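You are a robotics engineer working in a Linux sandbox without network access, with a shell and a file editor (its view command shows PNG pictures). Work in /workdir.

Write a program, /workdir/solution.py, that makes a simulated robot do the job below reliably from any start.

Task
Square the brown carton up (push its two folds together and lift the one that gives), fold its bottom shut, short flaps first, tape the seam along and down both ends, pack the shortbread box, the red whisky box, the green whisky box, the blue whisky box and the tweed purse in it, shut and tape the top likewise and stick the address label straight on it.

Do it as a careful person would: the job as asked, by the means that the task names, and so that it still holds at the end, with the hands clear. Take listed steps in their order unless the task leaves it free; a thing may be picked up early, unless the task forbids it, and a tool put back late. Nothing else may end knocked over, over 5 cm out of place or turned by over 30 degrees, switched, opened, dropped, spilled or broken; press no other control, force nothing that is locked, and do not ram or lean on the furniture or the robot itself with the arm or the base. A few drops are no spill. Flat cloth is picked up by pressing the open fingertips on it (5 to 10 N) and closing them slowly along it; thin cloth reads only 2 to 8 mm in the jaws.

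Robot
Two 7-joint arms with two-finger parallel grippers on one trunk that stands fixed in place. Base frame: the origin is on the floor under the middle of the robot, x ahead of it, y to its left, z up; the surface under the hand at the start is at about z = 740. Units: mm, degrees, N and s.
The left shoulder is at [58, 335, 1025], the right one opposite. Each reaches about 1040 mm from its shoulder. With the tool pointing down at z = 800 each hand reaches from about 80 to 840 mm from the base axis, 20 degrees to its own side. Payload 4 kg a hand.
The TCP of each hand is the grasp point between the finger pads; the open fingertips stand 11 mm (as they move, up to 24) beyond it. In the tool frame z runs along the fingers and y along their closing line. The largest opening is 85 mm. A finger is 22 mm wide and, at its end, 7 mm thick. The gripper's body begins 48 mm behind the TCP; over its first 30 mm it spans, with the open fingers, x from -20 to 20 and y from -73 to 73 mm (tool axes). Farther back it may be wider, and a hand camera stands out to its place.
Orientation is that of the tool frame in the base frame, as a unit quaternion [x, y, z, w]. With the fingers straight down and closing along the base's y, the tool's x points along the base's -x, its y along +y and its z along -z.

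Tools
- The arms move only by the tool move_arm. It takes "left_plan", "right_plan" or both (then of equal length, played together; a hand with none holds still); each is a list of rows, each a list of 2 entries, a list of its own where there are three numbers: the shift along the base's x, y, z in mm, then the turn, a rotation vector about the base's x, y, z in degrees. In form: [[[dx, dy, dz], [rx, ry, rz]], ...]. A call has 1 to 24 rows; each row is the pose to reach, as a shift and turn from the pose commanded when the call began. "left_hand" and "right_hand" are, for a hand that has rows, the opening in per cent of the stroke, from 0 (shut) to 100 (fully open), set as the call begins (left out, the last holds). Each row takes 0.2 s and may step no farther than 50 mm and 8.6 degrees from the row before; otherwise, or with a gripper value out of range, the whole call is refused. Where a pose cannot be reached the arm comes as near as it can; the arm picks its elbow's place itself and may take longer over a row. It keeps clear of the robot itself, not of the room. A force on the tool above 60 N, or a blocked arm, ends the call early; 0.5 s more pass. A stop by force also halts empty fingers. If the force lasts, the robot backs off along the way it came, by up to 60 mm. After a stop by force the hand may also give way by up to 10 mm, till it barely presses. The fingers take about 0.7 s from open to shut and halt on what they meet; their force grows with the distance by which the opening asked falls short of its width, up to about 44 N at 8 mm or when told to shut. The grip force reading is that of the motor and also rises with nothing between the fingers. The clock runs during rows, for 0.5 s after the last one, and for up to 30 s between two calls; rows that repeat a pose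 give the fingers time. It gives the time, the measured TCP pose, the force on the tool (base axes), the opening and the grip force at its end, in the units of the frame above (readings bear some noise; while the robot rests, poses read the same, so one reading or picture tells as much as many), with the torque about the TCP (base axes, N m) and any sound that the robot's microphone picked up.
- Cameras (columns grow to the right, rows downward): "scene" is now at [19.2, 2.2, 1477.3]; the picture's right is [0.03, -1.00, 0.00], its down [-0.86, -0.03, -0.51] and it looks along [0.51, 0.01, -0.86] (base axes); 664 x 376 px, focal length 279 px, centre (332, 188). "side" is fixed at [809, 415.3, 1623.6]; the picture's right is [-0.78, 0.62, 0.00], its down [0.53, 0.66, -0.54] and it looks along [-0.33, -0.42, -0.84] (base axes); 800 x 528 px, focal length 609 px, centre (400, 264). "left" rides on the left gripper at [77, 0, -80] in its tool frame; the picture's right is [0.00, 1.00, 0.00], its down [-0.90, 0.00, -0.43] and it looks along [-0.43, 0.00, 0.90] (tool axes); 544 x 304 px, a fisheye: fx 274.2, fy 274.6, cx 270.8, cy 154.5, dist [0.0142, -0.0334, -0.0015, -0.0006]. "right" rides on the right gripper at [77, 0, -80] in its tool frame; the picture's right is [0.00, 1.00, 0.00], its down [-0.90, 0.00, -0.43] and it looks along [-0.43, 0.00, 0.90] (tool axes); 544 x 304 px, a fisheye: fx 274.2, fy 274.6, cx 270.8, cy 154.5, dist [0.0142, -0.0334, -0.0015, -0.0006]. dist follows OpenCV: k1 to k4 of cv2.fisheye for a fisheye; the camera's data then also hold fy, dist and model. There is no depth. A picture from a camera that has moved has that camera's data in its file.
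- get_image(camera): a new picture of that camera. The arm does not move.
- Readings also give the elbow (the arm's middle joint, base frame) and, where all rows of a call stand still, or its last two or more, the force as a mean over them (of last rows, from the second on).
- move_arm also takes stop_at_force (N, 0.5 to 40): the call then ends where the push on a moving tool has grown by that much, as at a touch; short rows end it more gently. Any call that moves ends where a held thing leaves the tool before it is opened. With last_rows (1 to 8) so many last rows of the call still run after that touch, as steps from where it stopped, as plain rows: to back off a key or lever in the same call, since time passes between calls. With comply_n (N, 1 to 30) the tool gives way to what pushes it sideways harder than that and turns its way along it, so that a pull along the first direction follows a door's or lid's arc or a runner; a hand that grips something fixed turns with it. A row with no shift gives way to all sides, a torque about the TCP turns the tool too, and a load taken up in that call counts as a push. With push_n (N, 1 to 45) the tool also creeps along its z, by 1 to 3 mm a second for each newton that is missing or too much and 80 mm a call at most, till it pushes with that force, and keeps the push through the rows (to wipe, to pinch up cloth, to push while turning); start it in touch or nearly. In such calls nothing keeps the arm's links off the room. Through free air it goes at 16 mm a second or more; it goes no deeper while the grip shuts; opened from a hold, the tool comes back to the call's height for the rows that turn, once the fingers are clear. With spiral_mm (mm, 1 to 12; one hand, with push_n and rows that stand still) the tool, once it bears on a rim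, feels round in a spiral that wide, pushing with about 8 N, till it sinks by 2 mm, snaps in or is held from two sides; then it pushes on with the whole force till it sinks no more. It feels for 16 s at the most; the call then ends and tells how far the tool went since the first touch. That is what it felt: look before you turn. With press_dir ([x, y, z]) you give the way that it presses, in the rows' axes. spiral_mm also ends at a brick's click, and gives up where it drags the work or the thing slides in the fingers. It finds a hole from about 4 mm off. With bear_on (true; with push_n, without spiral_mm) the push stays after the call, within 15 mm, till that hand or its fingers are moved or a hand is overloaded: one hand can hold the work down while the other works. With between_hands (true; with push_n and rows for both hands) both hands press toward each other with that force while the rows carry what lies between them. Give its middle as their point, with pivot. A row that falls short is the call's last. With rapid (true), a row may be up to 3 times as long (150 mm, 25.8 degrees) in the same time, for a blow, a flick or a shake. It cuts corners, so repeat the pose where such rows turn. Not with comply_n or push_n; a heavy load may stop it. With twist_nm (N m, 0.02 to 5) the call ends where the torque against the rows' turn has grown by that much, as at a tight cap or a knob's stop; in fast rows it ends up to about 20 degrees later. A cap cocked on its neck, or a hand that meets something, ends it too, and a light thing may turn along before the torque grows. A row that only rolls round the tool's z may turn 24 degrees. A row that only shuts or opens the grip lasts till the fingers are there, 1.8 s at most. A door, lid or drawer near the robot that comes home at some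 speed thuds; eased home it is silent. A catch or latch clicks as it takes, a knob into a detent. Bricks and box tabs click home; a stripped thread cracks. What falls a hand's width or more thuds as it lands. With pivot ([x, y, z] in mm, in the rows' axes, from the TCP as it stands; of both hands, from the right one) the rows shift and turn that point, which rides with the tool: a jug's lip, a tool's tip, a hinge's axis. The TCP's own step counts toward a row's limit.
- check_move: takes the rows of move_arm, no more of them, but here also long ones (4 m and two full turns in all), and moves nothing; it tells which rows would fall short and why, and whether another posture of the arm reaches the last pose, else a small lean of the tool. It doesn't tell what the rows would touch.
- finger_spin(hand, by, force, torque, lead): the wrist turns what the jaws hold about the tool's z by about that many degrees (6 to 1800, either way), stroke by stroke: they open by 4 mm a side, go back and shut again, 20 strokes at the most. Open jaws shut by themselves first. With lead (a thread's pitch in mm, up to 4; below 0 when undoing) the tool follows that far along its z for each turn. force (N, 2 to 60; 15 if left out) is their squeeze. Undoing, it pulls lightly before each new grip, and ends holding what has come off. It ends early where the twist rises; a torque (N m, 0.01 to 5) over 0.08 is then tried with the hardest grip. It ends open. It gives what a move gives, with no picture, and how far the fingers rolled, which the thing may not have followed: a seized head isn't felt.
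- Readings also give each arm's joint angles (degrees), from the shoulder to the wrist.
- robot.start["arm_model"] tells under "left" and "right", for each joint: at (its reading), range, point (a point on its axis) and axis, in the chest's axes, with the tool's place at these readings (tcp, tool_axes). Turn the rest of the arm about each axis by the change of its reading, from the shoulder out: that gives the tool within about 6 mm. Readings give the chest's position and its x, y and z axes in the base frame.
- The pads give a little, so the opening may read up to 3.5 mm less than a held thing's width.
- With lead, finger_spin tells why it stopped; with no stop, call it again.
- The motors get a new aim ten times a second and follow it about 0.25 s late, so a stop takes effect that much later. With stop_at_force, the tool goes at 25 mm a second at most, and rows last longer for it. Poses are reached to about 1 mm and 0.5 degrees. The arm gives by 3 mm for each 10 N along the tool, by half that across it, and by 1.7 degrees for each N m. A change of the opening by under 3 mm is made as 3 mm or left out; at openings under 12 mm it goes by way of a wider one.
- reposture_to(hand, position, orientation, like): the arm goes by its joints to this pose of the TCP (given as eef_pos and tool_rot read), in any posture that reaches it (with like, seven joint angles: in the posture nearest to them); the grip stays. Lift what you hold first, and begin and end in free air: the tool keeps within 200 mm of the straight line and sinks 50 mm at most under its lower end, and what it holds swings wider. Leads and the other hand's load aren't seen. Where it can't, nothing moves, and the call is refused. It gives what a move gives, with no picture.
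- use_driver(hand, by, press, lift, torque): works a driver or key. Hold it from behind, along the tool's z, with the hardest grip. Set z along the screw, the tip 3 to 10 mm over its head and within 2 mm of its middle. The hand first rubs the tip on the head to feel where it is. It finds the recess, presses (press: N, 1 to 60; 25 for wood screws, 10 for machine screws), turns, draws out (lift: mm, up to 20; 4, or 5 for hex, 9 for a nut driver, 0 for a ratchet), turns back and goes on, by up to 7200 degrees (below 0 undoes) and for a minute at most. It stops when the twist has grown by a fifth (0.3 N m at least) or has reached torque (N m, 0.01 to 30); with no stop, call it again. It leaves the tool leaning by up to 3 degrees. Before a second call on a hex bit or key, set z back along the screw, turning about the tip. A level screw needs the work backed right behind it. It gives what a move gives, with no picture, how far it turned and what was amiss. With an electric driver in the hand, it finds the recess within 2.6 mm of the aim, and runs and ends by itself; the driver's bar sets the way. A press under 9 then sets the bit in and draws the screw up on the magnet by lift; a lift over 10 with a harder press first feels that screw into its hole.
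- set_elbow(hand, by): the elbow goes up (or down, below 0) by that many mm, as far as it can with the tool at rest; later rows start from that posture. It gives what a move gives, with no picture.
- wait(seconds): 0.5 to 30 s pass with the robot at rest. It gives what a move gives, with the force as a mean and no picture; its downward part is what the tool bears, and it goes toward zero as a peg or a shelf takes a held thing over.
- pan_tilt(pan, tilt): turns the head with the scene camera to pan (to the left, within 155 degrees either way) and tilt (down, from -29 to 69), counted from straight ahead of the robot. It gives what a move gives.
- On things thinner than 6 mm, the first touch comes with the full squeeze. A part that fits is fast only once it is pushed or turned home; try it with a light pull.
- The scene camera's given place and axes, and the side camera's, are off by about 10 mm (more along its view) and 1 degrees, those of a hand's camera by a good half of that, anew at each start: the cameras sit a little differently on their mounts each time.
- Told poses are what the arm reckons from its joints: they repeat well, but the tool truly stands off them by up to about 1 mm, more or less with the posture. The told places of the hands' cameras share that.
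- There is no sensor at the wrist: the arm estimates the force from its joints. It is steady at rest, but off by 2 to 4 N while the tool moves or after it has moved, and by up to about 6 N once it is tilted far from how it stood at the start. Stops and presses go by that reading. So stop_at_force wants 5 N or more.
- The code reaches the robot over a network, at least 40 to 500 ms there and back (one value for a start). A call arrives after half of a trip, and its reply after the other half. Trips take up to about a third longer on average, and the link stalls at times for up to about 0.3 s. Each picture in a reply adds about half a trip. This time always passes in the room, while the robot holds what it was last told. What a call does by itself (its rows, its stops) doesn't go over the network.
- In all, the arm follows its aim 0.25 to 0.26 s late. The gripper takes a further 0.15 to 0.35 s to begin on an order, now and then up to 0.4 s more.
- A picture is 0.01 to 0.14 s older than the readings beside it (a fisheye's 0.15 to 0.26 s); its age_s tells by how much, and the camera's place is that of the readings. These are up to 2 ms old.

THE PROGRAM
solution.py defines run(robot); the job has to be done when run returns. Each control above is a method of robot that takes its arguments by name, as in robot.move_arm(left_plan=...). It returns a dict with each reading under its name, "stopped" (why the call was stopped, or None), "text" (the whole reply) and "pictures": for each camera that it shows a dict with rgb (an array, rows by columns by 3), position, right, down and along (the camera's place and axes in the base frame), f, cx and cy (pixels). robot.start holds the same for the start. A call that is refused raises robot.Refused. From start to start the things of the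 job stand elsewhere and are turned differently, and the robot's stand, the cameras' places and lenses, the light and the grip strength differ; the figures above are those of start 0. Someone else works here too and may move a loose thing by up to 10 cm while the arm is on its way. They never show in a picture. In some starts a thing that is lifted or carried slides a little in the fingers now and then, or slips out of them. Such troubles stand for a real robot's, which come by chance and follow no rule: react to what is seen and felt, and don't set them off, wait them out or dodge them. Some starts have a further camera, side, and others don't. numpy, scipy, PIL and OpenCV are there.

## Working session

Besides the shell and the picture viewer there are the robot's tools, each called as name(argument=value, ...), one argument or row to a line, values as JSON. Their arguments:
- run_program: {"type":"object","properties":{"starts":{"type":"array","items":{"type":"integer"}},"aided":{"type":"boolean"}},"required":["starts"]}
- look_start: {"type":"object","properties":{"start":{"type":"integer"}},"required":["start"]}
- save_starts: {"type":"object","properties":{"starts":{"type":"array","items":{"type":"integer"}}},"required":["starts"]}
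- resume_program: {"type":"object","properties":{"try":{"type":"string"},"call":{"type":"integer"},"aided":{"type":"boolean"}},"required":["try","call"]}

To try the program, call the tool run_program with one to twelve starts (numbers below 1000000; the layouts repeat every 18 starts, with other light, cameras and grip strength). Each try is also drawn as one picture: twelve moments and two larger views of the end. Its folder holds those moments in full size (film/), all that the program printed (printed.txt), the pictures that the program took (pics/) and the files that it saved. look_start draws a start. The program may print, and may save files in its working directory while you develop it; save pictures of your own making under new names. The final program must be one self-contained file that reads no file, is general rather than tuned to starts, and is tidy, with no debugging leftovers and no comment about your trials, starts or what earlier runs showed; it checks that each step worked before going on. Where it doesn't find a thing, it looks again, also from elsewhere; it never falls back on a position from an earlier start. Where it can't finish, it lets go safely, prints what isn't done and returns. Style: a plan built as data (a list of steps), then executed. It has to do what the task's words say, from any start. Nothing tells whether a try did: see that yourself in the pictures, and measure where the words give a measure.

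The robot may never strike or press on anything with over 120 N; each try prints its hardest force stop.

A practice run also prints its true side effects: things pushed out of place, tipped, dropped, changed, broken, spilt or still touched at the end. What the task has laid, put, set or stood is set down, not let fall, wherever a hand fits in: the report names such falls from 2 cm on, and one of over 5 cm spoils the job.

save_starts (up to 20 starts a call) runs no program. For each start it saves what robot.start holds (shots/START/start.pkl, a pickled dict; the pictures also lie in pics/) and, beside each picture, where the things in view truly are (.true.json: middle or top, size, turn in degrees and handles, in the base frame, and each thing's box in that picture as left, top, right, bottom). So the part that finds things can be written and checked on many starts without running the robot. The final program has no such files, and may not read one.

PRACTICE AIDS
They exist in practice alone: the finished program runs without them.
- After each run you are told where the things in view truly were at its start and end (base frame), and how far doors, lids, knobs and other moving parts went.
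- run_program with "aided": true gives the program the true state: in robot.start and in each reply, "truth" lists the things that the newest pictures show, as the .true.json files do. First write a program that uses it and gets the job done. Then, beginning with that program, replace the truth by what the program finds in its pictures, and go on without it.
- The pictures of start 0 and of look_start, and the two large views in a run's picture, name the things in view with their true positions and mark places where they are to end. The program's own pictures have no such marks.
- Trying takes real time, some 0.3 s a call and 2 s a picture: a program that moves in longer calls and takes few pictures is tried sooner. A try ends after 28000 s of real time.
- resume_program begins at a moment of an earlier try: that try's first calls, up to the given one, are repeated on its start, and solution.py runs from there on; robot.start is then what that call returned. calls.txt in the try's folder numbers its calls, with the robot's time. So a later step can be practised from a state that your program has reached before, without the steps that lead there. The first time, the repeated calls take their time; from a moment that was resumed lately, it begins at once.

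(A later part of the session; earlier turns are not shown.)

```bash
cd /workdir && sed -n 1405,1670p solution.py
```

```text
        self.move(left=self.aim["left"], hold=5, push_n=13, press_dir=[0, 0, -1])
        self.wait(8)
        self.move(second[15:], first[15:], step=20)

    # ------------------------------------------------------------ taping

    def taping_room(self, top):
        """How much room the right arm and the gun have, at the least, while taping a carton at this place."""
        path = [over_seam(top, *p) @ GUN_GRIP for p in tape_way(top)]
        q = postures("right", path[0], 12)
        if not len(q):
            return -1e3
        track, miss = follow("right", q, subdivide([path], 70, 15)[0])
        centres, radii = arm_balls("right", track, [gun_balls(GUN_GRIP)[2:]])
        shoulder = block(pose(SHOULDER["left"]), (-60, -90, -290), (120, 150, 100))
        blocks = OWN_BODY + self.fixed_blocks() + self.label_blocks() + [shoulder]
        gap = (distance_to(blocks, centres) - radii).min((0, 2))
        return (np.minimum(gap, 4 * joint_margin(track).min(0) - 10) - 5 * np.maximum(0, miss - 3)).max()

    def keep_taping_room(self):
        self.find_carton()
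        if self.taping_room(self.top()) < 0:
            if self.in_hand is not None:
                self.return_gun()
            self.place_for_tape((50, 65, 80), 15)

    def gun_stage(self):
        """The place from which the gun is lifted, clear of the label and the lamps."""
        return self.room @ flat_pose(min(300, (inv(self.room) @ self.label)[0, 3] - 135), -335, 0, 0)

    def fetching_path(self, side, lean, tilt):
        """Poses that pinch the end of the gun's handle (2), lift it so that the gun hangs, and lay it on its back."""
        def hand(point, yaw, lean, tilt):
            return pose(point, turn(Z, yaw) @ turn(X, lean) @ turn(Y, tilt) @ axes(-Z, side * X)) @ pose(-10 * Z)

        stage, blocks = self.gun_stage(), self.label_blocks() + self.carton_blocks() + self.fixed_blocks()
        end = max(at(self.gun, [(-u, 34.5, 0) for u in (264, 240, 216)]),
                  key=lambda spot: min(38, distance_to(blocks, spot + 45 * Z)))
        end[2] = max(end[2] - 4, TABLE + 15 + 0.3 * np.hypot(lean, tilt))
        ahead, yaw = turn(Z, yaw_of(self.gun)) @ X, yaw_of(stage)
        angle = wrap(yaw_of(self.gun) + 180 * (self.gun[2, 2] < self.gun[2, 1]) - yaw)
        nearer = X * max(0, at(inv(self.room), end + 140 * ahead)[0] - 290)
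        hanging, over = vec(*(end + 140 * ahead - nearer)[:2], TABLE + 345), at(stage, (-70, 34.5, 335))
        grasp = hand(end, yaw + angle, lean, tilt)
        return [raised(grasp, 110), grasp, shifted(grasp, 70 * ahead + 170 * Z - nearer / 3),
                *[hand(hanging * f + over * (1 - f), yaw + angle * f, lean * f / 2, -outward)
                  for f, outward in ((1, -tilt / 2), (0.5, -4), (0, 25))],
                *[hand(at(stage, (-285 * cos(t), 34.5, 276 * sin(t) + 29 * cos(t))), yaw, 0, -outward)
                  for t, outward in ((80, 44), (68, 38), (55, 18), (40, 0), (20, -15))],
                hand(at(stage, (-264, 34.5, 60 - 33 * abs(self.gun[2, 2]))), yaw, 62 - 62 * abs(self.gun[2, 2]), 20)]

    def pinch_gun(self, paths, way, width):
        """Takes the gun lightly, so that it can swing, at the second pose of a path. Gives the poses that follow."""
        self.park("left")
        self.grip(right=width + 30 + 10 * (self.setbacks % 3))
        self.travel("right", *paths(*way)["right"])
        self.find_gun(within=25)
        _, grasp, *rest = paths(*way)["right"]
        self.move(right=raised(grasp, 45), step=20)
        if self.move(right=grasp, step=5, stop_at_force=12, may_stop=True):
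            self.move(right=raised(self.aim["right"], 6), step=3)
        self.grip(right=width - 3)
        return rest

    def draw_gun(self, limit):
        """Draws the gun by its roll to where its handle has more room, unless that is more awkward than limit."""
        blocks = self.fixed_blocks()[1:] + self.carton_blocks() + self.others("tape gun")
        rim, on_edge = rims(gun_blocks(self.gun))[::3], abs(self.gun[2, 1]) > abs(self.gun[2, 2])
        width, height, press = (53, 12, {}) if on_edge else (24, 31, dict(push_n=12, press_dir=[0, 0, -1]))

        def merit(by):
            gaps = np.array([distance_to([b], np.linspace(rim, rim + by, 7)).min(1) for b in blocks])
            hub, end = at(self.gun, [(-104, 60, 0), (-264, 34.5, 0)]) + by
            room = min(110, distance_to(blocks, end + 45 * Z)) - abs(at(inv(self.room), hub)[0] - 220) / 4
            return room + 4 * min(0, (gaps.min(1) - np.minimum(5, gaps[:, 0])).min()) - norm(by) / 20

        def paths(side, bearing, tilt):
            rot = turn(Z, yaw_of(self.gun)) @ turn(turn(Z, bearing) @ Y, tilt) @ axes(-Z, side * X)
            grasp = tip_pose(at(self.gun, (-104, 60, -2)) + height * Z, rot, width)
            return {"right": [raised(grasp, 90), *[grasp] * 6, shifted(grasp, shift)]}

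        shift = max(vec(*product(range(-320, 161, 20), range(-200, 201, 20), [0])), key=merit)
        way = self.plainest(paths, (1, -1), (0, 25, -25), [(0, 20, -20), (40, -40)], avoid=self.carton_blocks())
        if norm(shift) < 50 or self.awkwardness(paths(*way), self.carton_blocks()) > limit:
            return False
        self.move(right=self.pinch_gun(paths, way, width), step=10, may_stop=True, **press)
        self.gun, self.gun_fell = shifted(self.gun, shift), True
        self.grip(right=width + 22)
        self.move(right=raised(self.aim["right"], 90), step=15)
        self.park("right")
        return True

    def fetch_gun(self):
        """Brings the gun back from wherever and however it lies, or first out of a tight spot."""
        def paths(*way):
            return {"right": self.fetching_path(*way)}

        way = self.plainest(paths, (1, -1), (0, 12, -12, 24, -24), [(0, 25, -25), (42, -42)],
                            avoid=self.carton_blocks())
        cost, width = self.awkwardness(paths(*way), self.carton_blocks()), 32 - 10 * abs(self.gun[2, 2])
        if cost > 400 and self.draw_gun(cost):
            return
        path = self.pinch_gun(paths, way, width)
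        if self.width("right") < width - 2:
            raise Trouble("the fingers have missed the gun's handle")
        self.gun, self.gun_fell = self.gun_stage() @ GUN_RESTS[0], True
        self.move(right=path[:4] + [raised(path[4], 40)], step=14, degrees=6)
        self.move(right=raised(path[4], -75), step=5, stop_at_force=7, may_stop=True)  # till its head is on the table
        higher = (self.aim["right"] - path[4])[2, 3] * vec(0.95, 0.85, 0.65, 0.35, 0)
        self.move(right=list(map(raised, path[5:], higher)), step=14, degrees=6, may_stop=True)
        self.grip(right=width + 22)
        self.move(right=[raised(self.aim["right"] @ pose(-45 * Z), by) for by in (0, 70)], step=12)
        self.park("right")

    def take_gun(self):
        if self.load["right"]:
            return
        for _ in range(4):
            self.find_gun()
            shift, spin = difference(self.gun, self.gun_stage())
            if norm(shift) < 160 and norm(spin) < 45 or norm((self.gun - self.gun_home)[:3, 3]) < 10:
                break
            self.fetch_gun()
        else:
            raise Trouble("the gun does not lie ready")
        taping = self.rate("right", [over_seam(self.top(), *p) @ GUN_GRIP for p in tape_way(self.top())])[0]
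        self.grip(right=42)
        self.travel("right", raised(self.gun @ GUN_GRIP, 90), *self.gun_lift(GUN_GRIP), then=taping[:1])
        self.find_gun(within=25)
        grasp = self.gun @ GUN_GRIP
        self.move(right=[raised(grasp, 60), grasp], step=20)
        self.grip(right=0)
        if abs(self.width("right") - 22) > 4:
            self.grip(right=50)
            raise Trouble("the fingers have missed the gun's handle")
        self.in_hand = GUN_GRIP
        self.load["right"] = [gun_balls(self.in_hand)]
        self.move(right=self.gun_lift(GUN_GRIP), step=14, degrees=5)

    def gun_lift(self, grip):
        """The hand's way up. Held level the gun would droop, so its head stays on the table till it hangs."""
        free, way = self.gun_stage(), []
        stages = (0, 0, 0, 0), (0.4, 0, 14, 10), (0.8, 0, 30, 23), (1, 0, 48, 38), (1, -13, 60, 56)
        for part, yaw, roll, swing in stages:
            gun = between(self.gun, free, part) @ pose(rot=turn(Z, yaw) @ turn(X, roll) @ turn(Z, -swing))
            gun[2, 3] = TABLE + 2 + 29 * cos(roll) + 12 * sin(roll)
            way.append(gun @ grip)
        return way + [free @ pose((-20, 45, 110), turn(Z, -26) @ turn(X, 74) @ turn(Z, -72)) @ grip]

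    def return_gun(self):
        self.gun = self.gun_spot.copy()
        way = self.gun_lift(self.in_hand)[::-1]
        self.travel("right", *way)
        self.move(right=way[1:], step=14, degrees=5)
        self.move(right=raised(way[-1], -3), step=2)
        self.load["right"], self.in_hand = [], None
        self.grip(right=42)
        self.move(right=raised(self.aim["right"], 100), step=25)

    def put_gun_away(self):
        if not carry_out(self, "put the gun away", [(Job.take_gun,), (Job.return_gun,)], 3):
            raise Trouble("the gun is not in its place")

    def leave_label_free(self):
        """Chooses a spot for the gun, nearer than its own if need be, that lets a hand get at the label."""
        centres = np.array([[at(p, HAND_BALLS[:, :3]) for p in self.label_path(1, yaw)] for yaw in LABEL_YAWS])

        def room(gun):
            return min(10, (distance_to(gun_blocks(gun), centres) - HAND_BALLS[:, 3]).min((1, 2)).max())

        self.gun_spot = max((shifted(self.gun_home, -by * self.room[:3, 0]) for by in (0, 30, 70, 100, 130)), key=room)

    def put_gun_back(self):
        self.gun_spot = self.gun_home
        if self.in_hand is None:
            self.find_gun()
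        if self.in_hand is not None or sum(norm(d) for d in difference(self.gun, self.gun_home)) > 42:
            self.put_gun_away()

    def gun_pose(self, *place):
        return over_seam(self.top(), *place) @ self.in_hand

    def roller(self):
        return (inv(self.top()) @ self.tool("right") @ inv(self.in_hand))[[0, 2], 3]

    def holding_path(self, lean, side):
        """The left hand's poses to straddle the seam's near end (3), change to the left flap (4) and leave (1)."""
        straddle = touching(vec(-85, 0, 0), axes(vec(sin(lean), 0, -cos(lean)), -X), -Z, 70)
        hold = touching(vec(0, 55, 0), axes(vec(0, -sin(35), -cos(35)), turn(Z, side) @ -X), -Z)
        return [self.top() @ shifted(p, by) for p, by in (
            (straddle, 80 * Z), (straddle, 40 * Z), (straddle, Z), (straddle, 25 * Z), (straddle, (0, 90, 25)),
            (hold, (0, 20, 25)), (hold, 8 * Z), (hold, (0, 30, 70)))]

    def hold_seam(self):
        lane = [b for p in tape_way(self.top())[-4:] for b in gun_blocks(over_seam(self.top(), *p))]
        self.holding = min(product((15, 25, 6), (0, -30)),
                           key=lambda c: self.rate("left", self.holding_path(*c), lane=lane)[1][0])
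        self.grip(left=70)
        self.travel("left", *self.holding_path(*self.holding), lane=lane)
        self.find_carton(within=15)
        self.move(left=self.holding_path(*self.holding)[1:3], step=10)
        self.move(left=self.aim["left"], hold=5, push_n=18, press_dir=[0, 0, -1], bear_on=True)
        self.upper_flaps()[:] = 90, 90
        self.find_carton(within=40)

    def tape_path(self):
        return [self.gun_pose(*p) for p in tape_way(self.top())]

    def tape_ready(self):
        self.find_carton()
        self.travel("right", *self.tape_path())
        self.find_held_gun()
        slide, droop = difference(GUN_GRIP, self.in_hand)
        if norm(slide) > 12 or norm(droop) > 8:
            self.return_gun()
            raise Moved("the gun has slid in the fingers")

    def roll(self, *places, **options):
        """Takes the roller slowly through places (along, height, pitch)."""
        self.move(right=[self.gun_pose(*p) for p in places], step=5, degrees=3, **options)
        if self.width("right") > (32 if places[-1][2] > 110 else 26):
            raise Trouble("the gun has caught on the carton")

    def press_wall(self, along, height, pitch):
        """Brings the roller against an end wall, till it pushes well or begins to pry the fingers apart.

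        Gives the place at which to end a stroke: a weak grip keeps up its push only while it gives way."""
        outward = np.sign(along)
        self.roll((along + 9 * outward, height, pitch), (along + 4 * outward, height, pitch), hold=2)
        self.aim["right"] = self.tool("right")
        free, width = self.force("right"), self.width("right")
        for along in along - outward * vec(3, 6, 9, 12):
            self.roll((along, height, pitch), hold=2)
            push = outward * (self.force("right") - free) @ self.top()[:3, 0]
            if push > 5.5 or self.width("right") > width + 0.7:
                break
        return along - outward * np.clip(7 - push, 0, 4)

    def tape(self):
        self.find_held_gun()
        self.upper_flaps()[:] = FOLDED  # till the tape is seen to hold them down
        self.move(right=[self.tape_path()[1], self.gun_pose(146, -30, 62, 50), self.gun_pose(140, -38, 56)], step=25)
        along = self.press_wall(125, -38, 56)
        self.roll((along, -6, 56), (124, 13, 56), (117, 21, 64), (102, 20, 86), (102, 16, 86), hold=2)
        press = dict(push_n=float(np.clip(13 + self.force("right")[2], 6, 15)), press_dir=[0, 0, -1])
        self.roll((102, 16, 86), hold=7, **press)
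        self.roll((-5, self.roller()[1], 86), hold=2, **press)
        self.hold_flap()
        self.roll((-102, self.roller()[1], 96), hold=2, **press)
        height = self.roller()[1] - 12
        self.roll((-112, height + 14, 104), (-130, height + 12, 115), (-134, height + 8, 140))
        along = self.press_wall(-125, height - 9, 158)
        self.roll((along, height - 44, 158))
        for pitch in (130, 123, 116):
            self.roll((min(along + 1, -116), height - 44, pitch), hold=2)
            if "snap" in self.state["text"]:
                break
        self.move(right=self.tape_path()[-2:], step=12)
        way_back = [self.gun_pose(-50, 45, 92, 120), self.tape_path()[0]]  # low, and over the table
        if self.can_follow("right", way_back) and self.setbacks < 3:
            self.move(right=way_back, step=18, degrees=5)
        self.move(left=self.holding_path(*self.holding)[7], step=20)

    def hold_flap(self):
        path = self.holding_path(*self.holding)
        self.move(left=path[3], step=15)
```

```bash
cd /workdir && sed -n 1670,1950p solution.py
```

```text
        self.move(left=path[3], step=15)
        self.move(left=path[4:7], left_width=0)
        self.move(left=raised(path[6], -5), hold=6, push_n=18, press_dir=[0, 0, -1], bear_on=True)

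    # ------------------------------------------------------------ packing

    def in_carton(self, name):
        return distance_to([block(self.carton, -HALF, HALF)], self.things[name][:3, 3]) < 0

    def packing_path(self, name, pick_side, put_side, slant):
        """Poses above a thing, on it, lifted, above the carton and in it."""
        (_, width, height), (lower_at, _, floor), place = GOODS[name], PACKING[name], self.things[name]
        lean, depth = turn(Y, slant[0]), min(19, height - 3 - (width / 2 + 5) * abs(sin(slant[1])))
        grasp = place @ tip_pose(Z * (height / 2 - depth), turn(X, slant[1]) @ axes(-Z, pick_side * X) @ lean, width)
        put = self.top() @ tip_pose(vec(lower_at, 0, floor + height - depth), axes(-Z, put_side * Y) @ lean, width)
        nearer = np.clip(max(place[0, 3] - 670, place[0, 3] - self.room[0, 3] - 380), 0, 80)
        above = shifted(grasp, (-nearer / 4, 0, 180 if self.in_carton(name) else 80))
        return [above, grasp, shifted(grasp, (-nearer, 0, 200)), raised(put, 93 - floor), put]

    def draw_clear(self, name):
        """Slides a thing under the fingertips to where they have room on both its sides, if they have none."""
        half, blocks = vec(*GOODS[name]) / 2, self.fixed_blocks() + self.carton_blocks() + self.others(name)
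        rim = at(self.things[name], edge_points(half, 15)[0] * (1, 1, 0))
        fingers = at(self.things[name], list(product((-11, 0, 11), (half[1] + 20, -half[1] - 20), [0])))
        if distance_to(blocks, fingers).min() > -2 or self.in_carton(name):
            return

        def merit(by):
            gaps = [distance_to(blocks, rim + part * by).min() for part in (0, 0.3, 0.6, 1)]
            return distance_to(blocks, fingers + by).min() + 2 * min(0, min(gaps) - min(3, gaps[0])) - norm(by) / 20

        def paths(hand, side, lean):
            on_top = self.things[name] @ touching(Z * half[2], axes(-Z, side * Y) @ turn(Y, lean), -Z, 36)
            return {hand: [raised(on_top, 110), raised(on_top, 4), on_top, shifted(on_top, shift)]}

        shift = max(vec(*product(range(-70, 71, 10), range(-70, 71, 10), [0])), key=merit)
        h, *way = self.plainest(paths, HANDS, (1, -1), ([0], (20, -20)), avoid=self.carton_blocks())
        if self.awkwardness(paths(h, *way), self.carton_blocks()) > 300:
            return
        self.park(HANDS[h == "left"])
        self.grip(**{h: 36})
        self.travel(h, *paths(h, *way)[h])
        self.find_thing(name, within=25)
        _, ready, on_top, end = paths(h, *way)[h]
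        self.move(**{h: ready}, step=20)
        self.move(**{h: [on_top] * 5 + [end]}, step=6, push_n=7, press_dir=[0, 0, -1])
        self.move(**{h: raised(self.aim[h], 130)}, step=25)
        self.things[name] = shifted(self.things[name], shift)
        self.find_thing(name)

    def take_thing(self, name):
        if any(self.load.values()):
            return
        self.find_carton()
        self.find_thing(name)
        self.draw_clear(name)

        def paths(hand, *way):
            return {hand: self.packing_path(name, *way)}

        walls = [] if self.in_carton(name) else self.carton_blocks()
        hands = HANDS[:1 if self.things[name][1, 3] > 100 else 2]
        slants = [(0, 0)], [(12, 0), (0, 9), (0, -9)], [(20, 0), (14, 12), (14, -12), (0, 17), (0, -17)]
        h, *way = self.taken = self.plainest(paths, hands, (1, -1), (1, -1), slants, avoid=walls)
        self.park(HANDS[h == "left"])
        self.grip(**{h: GOODS[name][1] + 22})
        self.travel(h, *self.packing_path(name, *way))
        self.find_thing(name, within=25)
        _, grasp, lifted = self.packing_path(name, *way)[:3]
        self.move(**{h: [raised(grasp, 45), grasp]}, step=20)
        self.grip(**{h: GOODS[name][1] - 4})
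        if self.state[h + "_gripper_force"] < 4:
            raise Trouble(f"the fingers have missed the {name}")
        self.load[h] = [vec((35, 0, 20, 30), (-35, 0, 20, 30))]
        self.move(**{h: [raised(grasp, 45), lifted]}, step=30)

    def put_thing(self, name):
        """Lowers a thing into the carton, crosswise, and moves it along, which shoves its neighbour aside."""
        (_, width, height), (lower_at, shove_to, floor), (h, *way) = GOODS[name], PACKING[name], self.taken
        self.find_carton()
        self.reach(h, *self.packing_path(name, *way)[3:])
        self.find_carton(within=15)
        above, put = self.packing_path(name, *way)[3:]
        self.things[name] = self.top() @ pose((lower_at, 0, floor + height / 2), turn(Z, 90))
        self.move(**{h: [above, raised(put, 25)]}, step=30)
        shove = self.top()[:3, 0] * (shove_to - lower_at)
        if shove.any():
            self.move(**{h: [raised(put, 9), shifted(raised(put, 9), shove)]}, step=8)
        self.move(**{h: shifted(raised(put, -6), shove)}, step=3, stop_at_force=6, may_stop=True)
        if self.tool(h)[2, 3] > put[2, 3] + 18:
            raise Trouble(f"the {name} does not go down")
        self.load[h] = []
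        self.grip(**{h: width + 8})
        self.move(**{h: raised(self.aim[h], 93 - floor)}, step=30)
        upper_face = product(shove_to + vec(-12, -6, 0, 6, 12), range(-36, 37, 6), [floor + height])
        if self.shows_colour(name.split()[0], at(self.top(), list(upper_face))) < 0.12:
            self.find_thing(name)
        if not self.in_carton(name):
            raise Trouble(f"the {name} is not in the carton")
        del self.things[name]

    # ------------------------------------------------------------ the label

    def label_path(self, side, yaw):
        grasp = self.label @ label_grip(side, yaw)
        return [raised(grasp @ pose(-50 * Z), 70), grasp @ pose(-45 * Z), grasp @ pose(-22 * Z), grasp]

    def take_label(self):
        if self.load["right"]:
            return
        self.find_label()
        choice = self.plainest(lambda *way: {"right": self.label_path(*way)},
                               (1, -1), (LABEL_YAWS[:-1], LABEL_YAWS[-1:]), limit=120)
        self.grip(right=24)
        self.travel("right", *self.label_path(*choice))
        self.find_label(within=20)
        self.move(right=self.label_path(*choice)[1], step=15)
        for margin in (7, 10, 13):
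            self.label_grip = label_grip(*choice, margin)
            grasp = self.label @ self.label_grip
            self.move(right=grasp, step=8)
            self.grip(right=0)
            if self.width("right") < 2.3:
                self.load["right"] = [vec((0, 0, 60, 60))]
                self.move(right=[raised(grasp, 20), raised(grasp, 80)], step=6)
                return
            self.grip(right=24)
        self.move(right=self.label_path(*choice)[1], step=8)
        raise Trouble("the fingers catch the label's stand")

    def stick_label(self):
        self.find_carton()

        def target(yaw):
            return self.top() @ pose(rot=turn(Z, yaw)) @ pose((0, 35, 0))

        def paths(yaw):
            return {"right": [target(yaw) @ pose((along - 42, 0, height), turn(Y, dip)) @ pose(42 * X) @ self.label_grip
                              for along, height, dip in ((14, 115, 0), (14, 58, 8), (7, 27, 22))]}

        def pads(along, height, side):
            label = target(yaw)
            rot = axes(-label[:3, 0] * sin(15) - Z * cos(15), side * label[:3, 0])
            return touching(at(label, (along, -2, height)), rot, -Z, 36)

        yaw, = self.easiest(paths, (0, 180))
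        side, = self.easiest(lambda s: {"left": [pads(130, 90, s), pads(40, 0, s), pads(-50, 0, s)]}, (1, -1))
        press = dict(push_n=12, press_dir=[0, 0, -1])
        self.grip(left=36)
        self.travel("left", pads(130, 90, side), pads(40, 0, side), pads(-50, 0, side))
        self.travel("right", *paths(yaw)["right"])
        self.find_carton(within=30)
        self.find_held_label()
        self.load["right"] = []
        _, low, laid = paths(yaw)["right"]
        self.move(right=low, step=15)
        self.move(right=laid, step=4)
        self.move(left=[pads(44, 40, side), pads(44, 6, side)], step=20)
        self.move(left=pads(44, 2, side), hold=6, bear_on=True, **press)
        self.grip(right=14)
        self.move(right=laid @ pose((0, 0, -60)), step=6)
        self.move(right=raised(low @ pose((0, 0, -90)), 50))
        for along in (*np.linspace(34, -50, 9), 52):
            self.move(left=[raised(self.aim["left"], 12), pads(along, 10, side), pads(along, 2, side)], step=10)
            self.move(left=self.aim["left"], hold=8, **press)
        self.move(left=raised(self.aim["left"], 100), step=20)
        self.label_spot = target(yaw)

    # ------------------------------------------------------------ mishaps

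    def back_off(self):
        """Lifts the hands clear after a mishap, with what they still hold."""
        for h in HANDS:
            empty = self.state[h + "_gripper_force"] < 4 or self.in_hand is not None and self.width(h) < 10
            if self.load[h] and empty:
                self.load[h], self.in_hand, self.gun_fell = [], None, self.in_hand is not None
            self.aim[h] = self.tool(h)
            if not self.load[h] and 1.5 < self.width(h) < 12:
                self.move(**{h: self.aim[h], h + "_width": 24}, hold=3, may_stop=True)
            clear = TABLE + (370 if self.load[h] and self.in_hand is not None else 260)
            rise = np.clip(clear - self.aim[h][2, 3], 0, 200)
            self.move(**{h: raised(self.aim[h], rise)}, step=15, may_stop=True)

    def let_go(self):
        """Puts down what is held and takes the hands away."""
        if self.in_hand is not None:
            self.return_gun()
        for h in HANDS:
            if self.load[h]:
                down = TABLE + 25 - self.aim[h][2, 3]
                self.move(**{h: raised(self.aim[h], down)}, stop_at_force=8, may_stop=True)
                self.load[h] = []
                self.grip(**{h: self.width(h) + 12})
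        self.back_off()
        self.park(*HANDS)


def label_grip(side, yaw, margin=7):
    """The hand's pose on the label's near left corner, with this margin to the plate that it lies on."""
    ahead = turn(Z, yaw) @ vec(cos(6), 0, -sin(6))
    return tip_pose(vec(-32 - margin + 11 * sin(yaw), 15, -1), axes(ahead, side * np.cross(Z, ahead)))


def gun_blocks(gun):
    return [block(gun, (-295, 24, -29), (-160, 45, 20)), block(gun, (-60, -12, -29), (12, 50, 29)),
            block(gun, (-158, 35, -29), (-50, 85, 29)), block(gun, (-135, 8, -29), (-75, 112, 29))]


def gun_balls(grip):
    balls = vec((0, 4, 0, 30), (-50, 30, 0, 36), (-104, 60, 0, 58), (-235, 34, 0, 18), (-283, 34, 0, 18))
    return np.c_[at(inv(grip), balls[:, :3]), balls[:, 3]]


def over_seam(top, along, height, pitch, aside=0):
    """The gun's pose with its roller at this place over the seam, along which it runs towards the robot."""
    return pose(at(top, (along, -aside, height)), axes(-top[:3, 1], -top[:3, 0] * cos(pitch) - Z * sin(pitch)))


def tape_way(top):
    """The roller's places, roughly: beside the carton, up its far wall, along the seam, down the near wall and away."""
    table = TABLE - top[2, 3]
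    return [(30, table + 165, 85, 135), (138, table + 135, 72, 112), (140, -38, 56), (125, 14, 56), (102, 14, 86),
            (-5, 12, 86), (-108, 12, 100), (-134, -9, 158), (-122, -46, 158), (-142, -40, 120), (-140, 40, 110)]


GUN_GRIP = pose((-184, 34.5, -1), axes(vec(-sin(20), 0, -cos(20)), -X))
PACKING = {  # counted from the middle of the top: where along the seam a thing goes down, where it ends, its floor
    "shortbread box": (-39, -39, -100.5), "red whisky box": (32, -16, -104), "green whisky box": (39, 39, -100.5),
    "blue whisky box": (-38, -38, -65), "tweed purse": (30, 30, -65)}
FOLDED = 89, 53  # the angles at which the short and the long flaps rest once they have been folded
LABEL_YAWS = (-20, -30, -45, -60, -75)  # the directions in which a hand may come to the label
TAPING = [(Job.keep_taping_room,), (Job.take_gun,), (Job.tape_ready,), (Job.hold_seam,), (Job.tape,),
          (Job.put_gun_away,), (Job.check_tape,)]

PLAN = [  # steps, each with its actions; a step that goes wrong is begun again
    ("find the things", (Job.survey,)),
    ("square the carton up", (Job.lay_flat,), (Job.square_up,), (Job.check_square,)),
    ("turn its bottom up", (Job.roll_over, -1, (20, 27, 35, 45), (-45, -30, -15, -5))),
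    ("fold the short bottom flaps", (Job.bend, False, (0, 100), 1), (Job.check_flaps, 50, 0)),
    ("crease them", (Job.bend, False, (0, 152), 20), (Job.check_flaps, 89, 0, 0.15)),
    ("turn the bottom seam lengthwise", (Job.place_for_tape, (65, 80), 20)),
    ("fold the long bottom flaps", (Job.bend, True, (0, 91), 8), (Job.check_flaps, *FOLDED)),
    ("tape the bottom", *TAPING),
    ("lay the carton on its side", (Job.roll_over, 0, (20, 27, 35), (-75, -60, -45))),
    ("stand it upright", (Job.roll_over, 1, (20, 27, 35, 42), (-85, -75, -60), 8)),
    ("spread the long top flaps", (Job.bend, True, (0, -60), 4), (Job.check_flaps, 0, -33)),
    *[(f"pack the {name}", (Job.take_thing, name), (Job.put_thing, name)) for name in GOODS],
    ("fold the top shut", (Job.shut_top,), (Job.check_flaps, *FOLDED)),
    ("turn the top seam lengthwise", (Job.place_for_tape, (50, 65), 10)),
    ("tape the top", (Job.leave_label_free,), *TAPING),
    ("turn the parcel for the label", (Job.place_for_label,)),
    ("stick the label on", (Job.take_label,), (Job.stick_label,)),
    ("put the gun back", (Job.put_gun_back,)),
    ("check the label", (Job.check_label,)),
]


def carry_out(job, step, actions, tries=7):
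    job.setbacks = 0
    for _ in range(tries):
        try:
            for action, *arguments in actions:
                action(job, *arguments)
            return True
        except Moved as news:
            print(f"{step}: {news}")
        except (Trouble, ValueError, job.robot.Refused) as trouble:
            print(f"{step}: {trouble}")
            job.setbacks += 1
            job.back_off()
    return False


def run(robot):
    job = Job(robot)
    for k, (step, *actions) in enumerate(PLAN):
        if not carry_out(job, step, actions):
            carry_out(job, "let go", [(Job.let_go,)], 2)
            print("Not done:", "; ".join(step for step, *_ in PLAN[k:]))
            return
    print("The parcel is packed, taped and labelled.")
```

```bash
cd /workdir && cat runs/086_start110/printed.txt; echo ---; cat runs/086_start118/printed.txt; echo; ls runs/086_start118; grep -n -i "left the\|slip\|leaves" runs/086_start110/calls.txt runs/086_start118/calls.txt | cut -c1-400 | head; head -c 1200 runs/086_start118/calls.txt
```

```text
put the gun away: stopped in row 18 (right hand): the held thing left the tool; the commanded pose is now the measured one
The parcel is packed, taped and labelled.
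---
put the gun away: stopped in row 17 (right hand): the held thing left the tool; the commanded pose is now the measured one
pack the tweed purse: the tweed purse does not go down
pack the tweed purse: the tweed purse does not go down
pack the tweed purse: the tweed purse does not go down
The parcel is packed, taped and labelled.

calls.txt
film
film.png
pics
printed.txt
solution.py
1 5.4 s reposture_to
2 12.3 s reposture_to
3 13.9 s pan_tilt
4 14.5 s get_image
5 16.6 s pan_tilt
6 17.0 s get_image
7 19.0 s pan_tilt
8 19.4 s get_image
9 20.0 s get_image
10 20.6 s get_image
11 27.1 s reposture_to
12 30.2 s reposture_to
13 32.5 s reposture_to
14 35.0 s reposture_to
15 35.4 s get_image
16 40.9 s reposture_to
17 41.3 s get_image
18 46.7 s reposture_to
19 53.1 s reposture_to
20 53.5 s get_image
21 58.9 s reposture_to
22 62.5 s reposture_to
23 66.8 s reposture_to
24 72.4 s reposture_to
25 72.8 s get_image
26 78.5 s reposture_to
27 79.0 s get_image
28 84.4 s reposture_to
29 84.8 s get_image
30 91.1 s reposture_to
31 94.7 s reposture_to
32 98.9 s reposture_to
33 101.2 s pan_tilt
34 101.6 s get_image
35 103.5 s pan_tilt
36 104.0 s get_image
37 105.8 s pan_tilt
38 106.2 s get_image
39 106.8 s get_image
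40 107.4 s get_image
41 114.5 s get_image
42 115.1 s get_image
43 115.7 s get_image
44 120.0 s move_arm
45 124.1 s reposture_to
46 129.1 s reposture_to
47 129.5 s get_image
48 130.1 s get_image
49 130.8 s get_image
50 133.0 s move_arm
51 138.8 s move_arm
52 143.3 s move_arm
53 145.6 s move_arm
54 146.0 s get_image
55 146.7 s get_image
56 147.3 s get_image
57 150.0 s move_a
```

```bash
cd /workdir && for r in 074 076 079 086; do for d in runs/${r}_start*; do echo "== $d: $(grep -v 'The parcel is packed' $d/printed.txt | cut -c1-170 | tr '\n' '|')"; done; done | cut -c1-520
```

```text
== runs/074_start72: 
== runs/074_start73: 
== runs/074_start74: tape the bottom: stopped in row 13 (right hand): the held thing left the tool; the commanded pose is now the measured one|tape the top: stopped (right hand): the held thing left the tool; the commanded pose is now the measured one|tape the top: the tape gun is not to be seen|tape the top: the tape gun is not to be seen|tape the top: the tape gun is not to be seen|tape the top: the tape gun is not to be seen|tape the top: the tape gun is not to be seen|tape the top: the tape gun is not to be see
== runs/074_start75: find the things: the flat carton is not to be seen|find the things: the flat carton is not to be seen|find the things: the flat carton is not to be seen|find the things: the flat carton is not to be seen|
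== runs/074_start76: 
== runs/074_start77: 
== runs/074_start78: 
== runs/074_start79: 
== runs/074_start80: tape the bottom: the gun has slid in the fingers|pack the shortbread box: the shortbread box is not in the carton|
== runs/074_start81: 
== runs/074_start82: 
== runs/074_start83: 
== runs/076_start84: 
== runs/076_start85: tape the bottom: the tape does not cover the seam and both ends|
== runs/076_start86: put the gun away: stopped in row 17 (right hand): the held thing left the tool; the commanded pose is now the measured one|
== runs/076_start87: 
== runs/076_start88: 
== runs/076_start89: 
== runs/076_start90: 
== runs/076_start91: put the gun away: stopped (right hand): the held thing left the tool; the commanded pose is now the measured one|put the gun away: stopped in row 3 (right hand): the force on the tool passed its limit at 76 N (the readings are from after the stop); the commanded pose is now the meas|put the gun away: the tape gun has moved|tape the bottom: the gun is not in its place|tape the bottom: stopped (right hand): the arm was blocked; the commanded pose is now the measured one|tape the bottom: the right
== runs/076_start92: tape the bottom: stopped in row 5 (right hand): the held thing left the tool; the commanded pose is now the measured one|tape the bottom: the gun does not lie ready|
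== runs/076_start93: pack the green whisky box: the green whisky box has moved|
== runs/076_start94: 
== runs/076_start95: 
== runs/079_start100: 
== runs/079_start101: 
== runs/079_start102: 
== runs/079_start103: 
== runs/079_start104: 
== runs/079_start108: 
== runs/079_start109: stand it upright: the left hand fell short|spread the long top flaps: stopped (right hand): the force on the tool passed its limit at 63 N (the readings are from after the stop); the commanded pose is now the meas|spread the long top flaps: stopped (right hand): the force on the tool passed its limit at 78 N (the readings are from after the stop); the commanded pose is now the meas|spread the long top flaps: stopped (right hand): the force on the tool passed its limit at 75 N (the readings are
== runs/079_start113: 
== runs/079_start96: fold the short bottom flaps: the carton is not to be seen|fold the short bottom flaps: the carton is not to be seen|fold the short bottom flaps: the carton is not to be seen|fold the short bottom flaps: the carton is not to be seen|fold the short bottom flaps: the carton is not to be seen|fold the short bottom flaps: the carton is not to be seen|fold the short bottom flaps: the carton is not to be seen|Not done: fold the short bottom flaps; crease them; turn the bottom seam lengthwise; fold the
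== runs/079_start97: 
== runs/079_start98: 
== runs/079_start99: 
== runs/086_start105: 
== runs/086_start106: 
== runs/086_start107: 
== runs/086_start109: stand it upright: the left hand fell short|
== runs/086_start110: put the gun away: stopped in row 18 (right hand): the held thing left the tool; the commanded pose is now the measured one|
== runs/086_start111: 
== runs/086_start112: 
== runs/086_start114: 
== runs/086_start115: 
== runs/086_start116: 
== runs/086_start117: 
== runs/086_start118: put the gun away: stopped in row 17 (right hand): the held thing left the tool; the commanded pose is now the measured one|pack the tweed purse: the tweed purse does not go down|pack the tweed purse: the tweed purse does not go down|pack the tweed purse: the tweed purse does not go down|
```

```bash
cd /workdir && cat mk.py && cat src/dev.py | head -150 && cat o.sh && cat pc.py
```

```text
# mk.py [run:step[>from]] [stop=name] [k=json...]: builds solution.py for development
import sys,json,glob,re,os
cfg={'gun':1,'goods':1,'loud':0,'flaps':'bt'}
open('/workdir/solution.py','w').write('def run(robot): print("BUILD FAILED")\n')
for a in sys.argv[1:]:
    if '=' in a:
        k,v=a.split('=',1)
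        try: cfg[k]=json.loads(v)
        except Exception: cfg[k]=v
    else:
        run,step=a.split(':'); step,_,frm=step.partition('>'); run,_,st=run.partition('.'); d=glob.glob(f'/workdir/runs/{int(run):03d}_start{st or "*"}')[0]
        cfg['state']=f'{d}/st_{step}.pkl'; cfg['from']=frm or step
        cfg['call']=int(re.search(rf'== {step} (?:from )?call (\d+)',''.join(open(p).read() for p in (d+'/printed.txt',d+'/out.txt') if os.path.exists(p))).group(1))
        m=re.search(rf'== {step} (?:from )?call \d+ t=([\d.]+)',''.join(open(p).read() for p in (d+'/printed.txt',d+'/out.txt') if os.path.exists(p)))
        if m:
            C=[l.split() for l in open(d+'/calls.txt') if l[0].isdigit()]
            cfg['call']=int(min(C,key=lambda c:(abs(float(c[1])-float(m.group(1))),abs(int(c[0])-cfg['call'])))[0])
        print('resume',os.path.basename(d),cfg['call'])
json.dump(cfg,open('/workdir/dev.json','w'))
src=['a_core','b_fit','b_vision','c_job','dev']
open('/workdir/solution.py','w').write(''.join(open(f'/workdir/src/{f}.py').read() for f in src))
compile(open('/workdir/solution.py').read(),'solution.py','exec')


import json, pickle, os, traceback
from scipy import optimize
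np.set_printoptions(precision=1, suppress=True, linewidth=170)
import builtins
say = builtins.print
def print(*a, **k): builtins.print(*a, **{**k, 'flush': True}, file=sys.stdout if MOCK else OUT)
import sys
MOCK = False
OUT = open('out.txt', 'w')
CFG = json.load(open('/workdir/dev.json'))


class Counting:
    def __init__(s, robot, n): s.r, s.n, s.start, s.Refused = robot, n, robot.start, robot.Refused
    def __getattr__(s, k):
        def call(**kw):
            r = getattr(s.r, k)(**kw)
            s.n += 1; s.last = r
            return r
        return call


def tr(reply):
    out = []
    for t in reply.get('truth', []):
        n = t['name']
        if CFG.get('goods') and n[:3] in ('sho', 'whi', 'twe') and t['centre'][2] > 700 and 'conn' not in n: out.append(f"{n[0]}{t['centre']}y{t['yaw']:.0f}t{t['tilt']}")
        if CFG.get('label') and 'label' in n: out.append(f"{n[:3]}{t['centre']}y{t['yaw']:.0f}t{t['tilt']}s{t['size']}")
        if CFG.get('label'): continue
        if not (n.startswith('brown carton') or 'tape' in n): continue
        n = n.replace('brown carton', 'C').replace(' flap', '').replace('bottom', 'b').replace('top', 't')
        if 'now' in t:
            if n[-1] in CFG.get('flaps', 'b') or 'wall' in n: out.append(f"{n[2].upper()}{n[-1] if 'wall' not in n else 'w'}{t['now']:.0f}")
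        elif n == 'C': out.append(f"C{t['centre']}y{t['yaw']:.0f}t{t['tilt']}")
        elif n == 'C inside': pass
        elif 'gun' in n: out.append(f"G{t['centre']}y{t['yaw']:.0f}t{t['tilt']}") if CFG.get('gun') else None
        else: out.append(str(t))
    return ' '.join(sorted(out)).replace('.0', '').replace(', ', ',')


def ints(v): return ','.join(str(int(round(x))) for x in v)


def report(s):
    l = s.state
    ex = [t.split('; the commanded')[0] for t in l['text'].split('\n') if t and not t.startswith(('time', 'left_', 'right_', 'chest', 'head', 'stops so')) and 'joints allow' not in t]
    line = f"{s.robot.n} " + ' '.join(f"{h[0]}{ints(l[h + '_eef_pos'])} F{ints(l[h + '_ft_force'])} w{l[h + '_grip_width']:.0f}" for h in HANDS) + ' ' + tr(l)
    LOG.write(line + ' ' + str(ex or '') + ' q ' + ints(s.joints('left')) + ' ' + ints(s.joints('right')) + '\n'); LOG.flush()
    if ex and CFG.get('loud', 1): print(s.robot.n, [e[:110] for e in ex])


def snap(s, *cams):
    for c in cams:
        try: s.robot.get_image(camera=c)
        except s.robot.Refused: pass


Arms.report = report
Arms.snap = snap
_rate = Arms.rate
def rate(s, hand, path, **kw):
    q, c = _rate(s, hand, path, **kw)
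    QUIET or LOG.write(f'  rate {hand} {c[0]:.0f}\n')
    return q, c
Arms.rate = rate
_route = Arms.route
def route(s, hand, goal):
    r = _route(s, hand, goal)
    if r is None:
        for q in (s.joints(hand), goal):
            c, rad = arm_balls(hand, q, s.load[hand]); D = np.array([distance_to([b], c) - rad for b in OWN_BODY + s.obstacles()])
            LOG.write(f'  NOROUTE {hand} q {ints(q)} gap {s.clearance(hand, q):.0f} static {D.min():.0f} at {np.unravel_index(D.argmin(), D.shape)}\n'.replace('np.int64', ''))
    return r
Arms.route = route
_easiest = Job.easiest
def easiest(s, paths_of, *choices, avoid=()):
    global QUIET
    QUIET = True
    r = sorted((round(s.awkwardness(paths_of(*c), avoid)), c) for c in product(*choices))
    QUIET = False
    LOG.write('  easiest ' + ' '.join(f"{a}:{[round(v) if isinstance(v, (float, np.floating)) else v for v in c]}".replace(' ', '') for a, c in r[:9]) + '\n')
    return r[0][1]
Job.easiest = easiest
QUIET = False
SKIP = ('robot', 'state', 'obstacles', 'random')


def true_pose(name, T, j):
    get = lambda n: [t for t in T if t['name'] == n]
    for c in get('brown carton')[:1]:
        if name == 'flat carton': return flat_pose(*c['centre'][:2], c['yaw'])
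        if name == 'carton':
            old = j.carton; new = pose(old[:3, 3], turn(Z, wrap(c['yaw'] - yaw_of(old), 180) * (abs(old[2, 0]) < .5)) @ old[:3, :3])
            n = new[:3, 1] * np.sign(new[:3, 1] @ (old[:3, 3] - c['centre']))
            new[:2, 3] = (c['centre'] + n * 76.5 + new[:3, 0] * 75 * cos(j.corner))[:2]; return new
    for c in get('red tape gun')[:name == 'tape gun']: return flat_pose(*c['centre'][:2], c['yaw']) @ pose((142, -51, 29))
    for c in get('address label')[:name == 'label']: return flat_pose(*c['centre'][:2], c['yaw'] + 90, 815)
    if name in GOODS:
        for t in [t for t in T if t['name'] in name and norm(j.things[name][:3, 3] - t['centre']) < 40][:1]: return flat_pose(*t['centre'][:2], t['yaw'])


SEEN = []
_view = Senses.view
def view(s, camera, loaded=True):
    v = _view(s, camera, loaded)
    if not MOCK: SEEN.append((camera, s.robot.last)); del SEEN[:-3]
    return v
Senses.view = view
_look = Senses.look
def look(s, loaded=True):
    views = _look(s, loaded)
    tag = [f.name for f in traceback.extract_stack()][-3:-1]
    pics = {c: {**r['pictures'][c], 'rgb': cv2.imencode('.png', r['pictures'][c]['rgb'])[1]} for c, r in SEEN}
    pickle.dump(dict(tag=tag, pics=pics, truth=[t for c, r in SEEN for t in r.get('truth', [])], state={k: v for k, v in s.state.items() if k != 'pictures'},
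                     job={k: v for k, v in s.__dict__.items() if k not in SKIP}), open(f'look_{s.robot.n:04d}.pkl', 'wb'))
    return views
Senses.look = look
NOTES = []
def note(s, name, place, values, share, doubt):
    NOTES.append((share, place)); LOG.write(f'  fit {s.robot.n} {name} {ints(place[:3, 3])} y{yaw_of(place):.0f} v{ints(values[:9])} {100 * share:.0f}% d{doubt[:3]}\n')
Senses.note = note
_fhg = Senses.find_held_gun
def fhg(s):
    NOTES.clear(); _fhg(s); a, b = difference(GUN_GRIP, s.in_hand); print(f'held {a[0]:.0f},{a[2]:.0f},{b[1]:.0f}d {100 * max(n[0] for n in NOTES):.0f}%')
Senses.find_held_gun = fhg
_find = Senses.find
def find(s, name, shape_at, old, within, spread=(), rests=()):
    NOTES.clear(); was = old.copy()
    try: return _find(s, name, shape_at, old, within, spread, rests)
    finally:
        share, new = max(NOTES, key=lambda n: n[0]); T = true_pose(name, [t for c, r in SEEN for t in r.get('truth', [])], s)
        off = lambda a, b: np.r_[(a - b)[:2, 3], wrap(difference(b, a)[1][2], 180)]
        e = off(new, new if T is None else T)
        if share < .62 or norm(e) > 4.5 or norm(off(new, was)) > 14: print(f'[{s.robot.n} {name} {100 * share:.0f}% by {ints(off(new, was))} err {ints(e)}]', end=' ')
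Senses.find = find
NAMES = 'survey square bottomup short1 crease lengthwise long1 tape1 onside upright spread pack1 pack2 pack3 pack4 pack5 shut2 place2 tape2 place3 label gunback check3'.split()
assert len(NAMES) == len(PLAN)


def traced(f):
    def g(job, *a):
        LOG.write(f'-- {f.__name__} {job.robot.n}\n')
        try: f(job, *a)
        except Exception as e: print('!!', job.robot.n, [f'{x.name}:{x.lineno}' for x in traceback.extract_tb(e.__traceback__)][1:3], end=' '); raise
    return g


def run(robot):
#!/bin/bash
# o.sh run[.start]: compact out.txt
r=${1%.*}; s='*'; [[ $1 == *.* ]] && s=${1#*.}
for d in runs/$(printf %03d $r)_start$s; do echo "### $d"; python - $d/out.txt <<'P'
import sys,re
t=open(sys.argv[1]).read()
t=re.sub(r'== (\w+) from call (\d+) t=\S+',r'|\1@\2',t)
t=re.sub(r'(wall [^\n]*\n)+',lambda m:'wall '+' '.join(l.split(' [')[0][5:].replace('.0 ',':',1).replace(' ','/') for l in m.group(0).strip().split('\n') if float(l.split()[2])>5.5 or abs(float(l.split()[1]))<114 or float(l.split()[3])>.6)+'\n',t)
t=re.sub(r'\s+',' ',t).replace('[ ','[').replace('. ',' ').replace('.]',']')
print(t)
P
done
# pc.py out cols scale [crop=..] RUN.START.CALL[,CALL..] : montage of the program's pictures by get_image call number
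import sys,glob,cv2,numpy as np,os
def files(r,s):
    d=f'/workdir/runs/{int(r):03d}_start{s}'
    calls=[int(l.split()[0]) for l in open(d+'/calls.txt') if 'get_image' in l]
    P=sorted([p for p in glob.glob(d+'/pics/*.png') if not os.path.basename(p).startswith('000_')],key=lambda p:int(os.path.basename(p).split('_')[0]))
    if len(P)!=len(calls): print('mismatch',len(P),len(calls))
    return dict(zip(calls,P))
if __name__=='__main__':
    out,cols,scale=sys.argv[1],int(sys.argv[2]),float(sys.argv[3]); ims=[]; crop=None
    for a in sys.argv[4:]:
        if a.startswith('crop='): crop=list(map(int,a[5:].split(','))) if a[5:] else None; continue
        r,s,cs=a.split('.'); F=files(r,s)
        for c in cs.split(','):
            im=cv2.imread(F[int(c)])
            if crop: im=im[crop[1]:crop[3],crop[0]:crop[2]]
            im=cv2.resize(im,None,fx=scale,fy=scale,interpolation=cv2.INTER_CUBIC); cv2.putText(im,f'{s}.{c}',(3,14),0,.5,(0,255,255),1); ims.append(im)
    h,w=max(i.shape[0] for i in ims),max(i.shape[1] for i in ims); M=np.zeros((h*-(-len(ims)//cols),w*cols,3),np.uint8)
    for k,i in enumerate(ims): M[k//cols*h:k//cols*h+i.shape[0],k%cols*w:k%cols*w+i.shape[1]]=i
    cv2.imwrite(out,M)
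```

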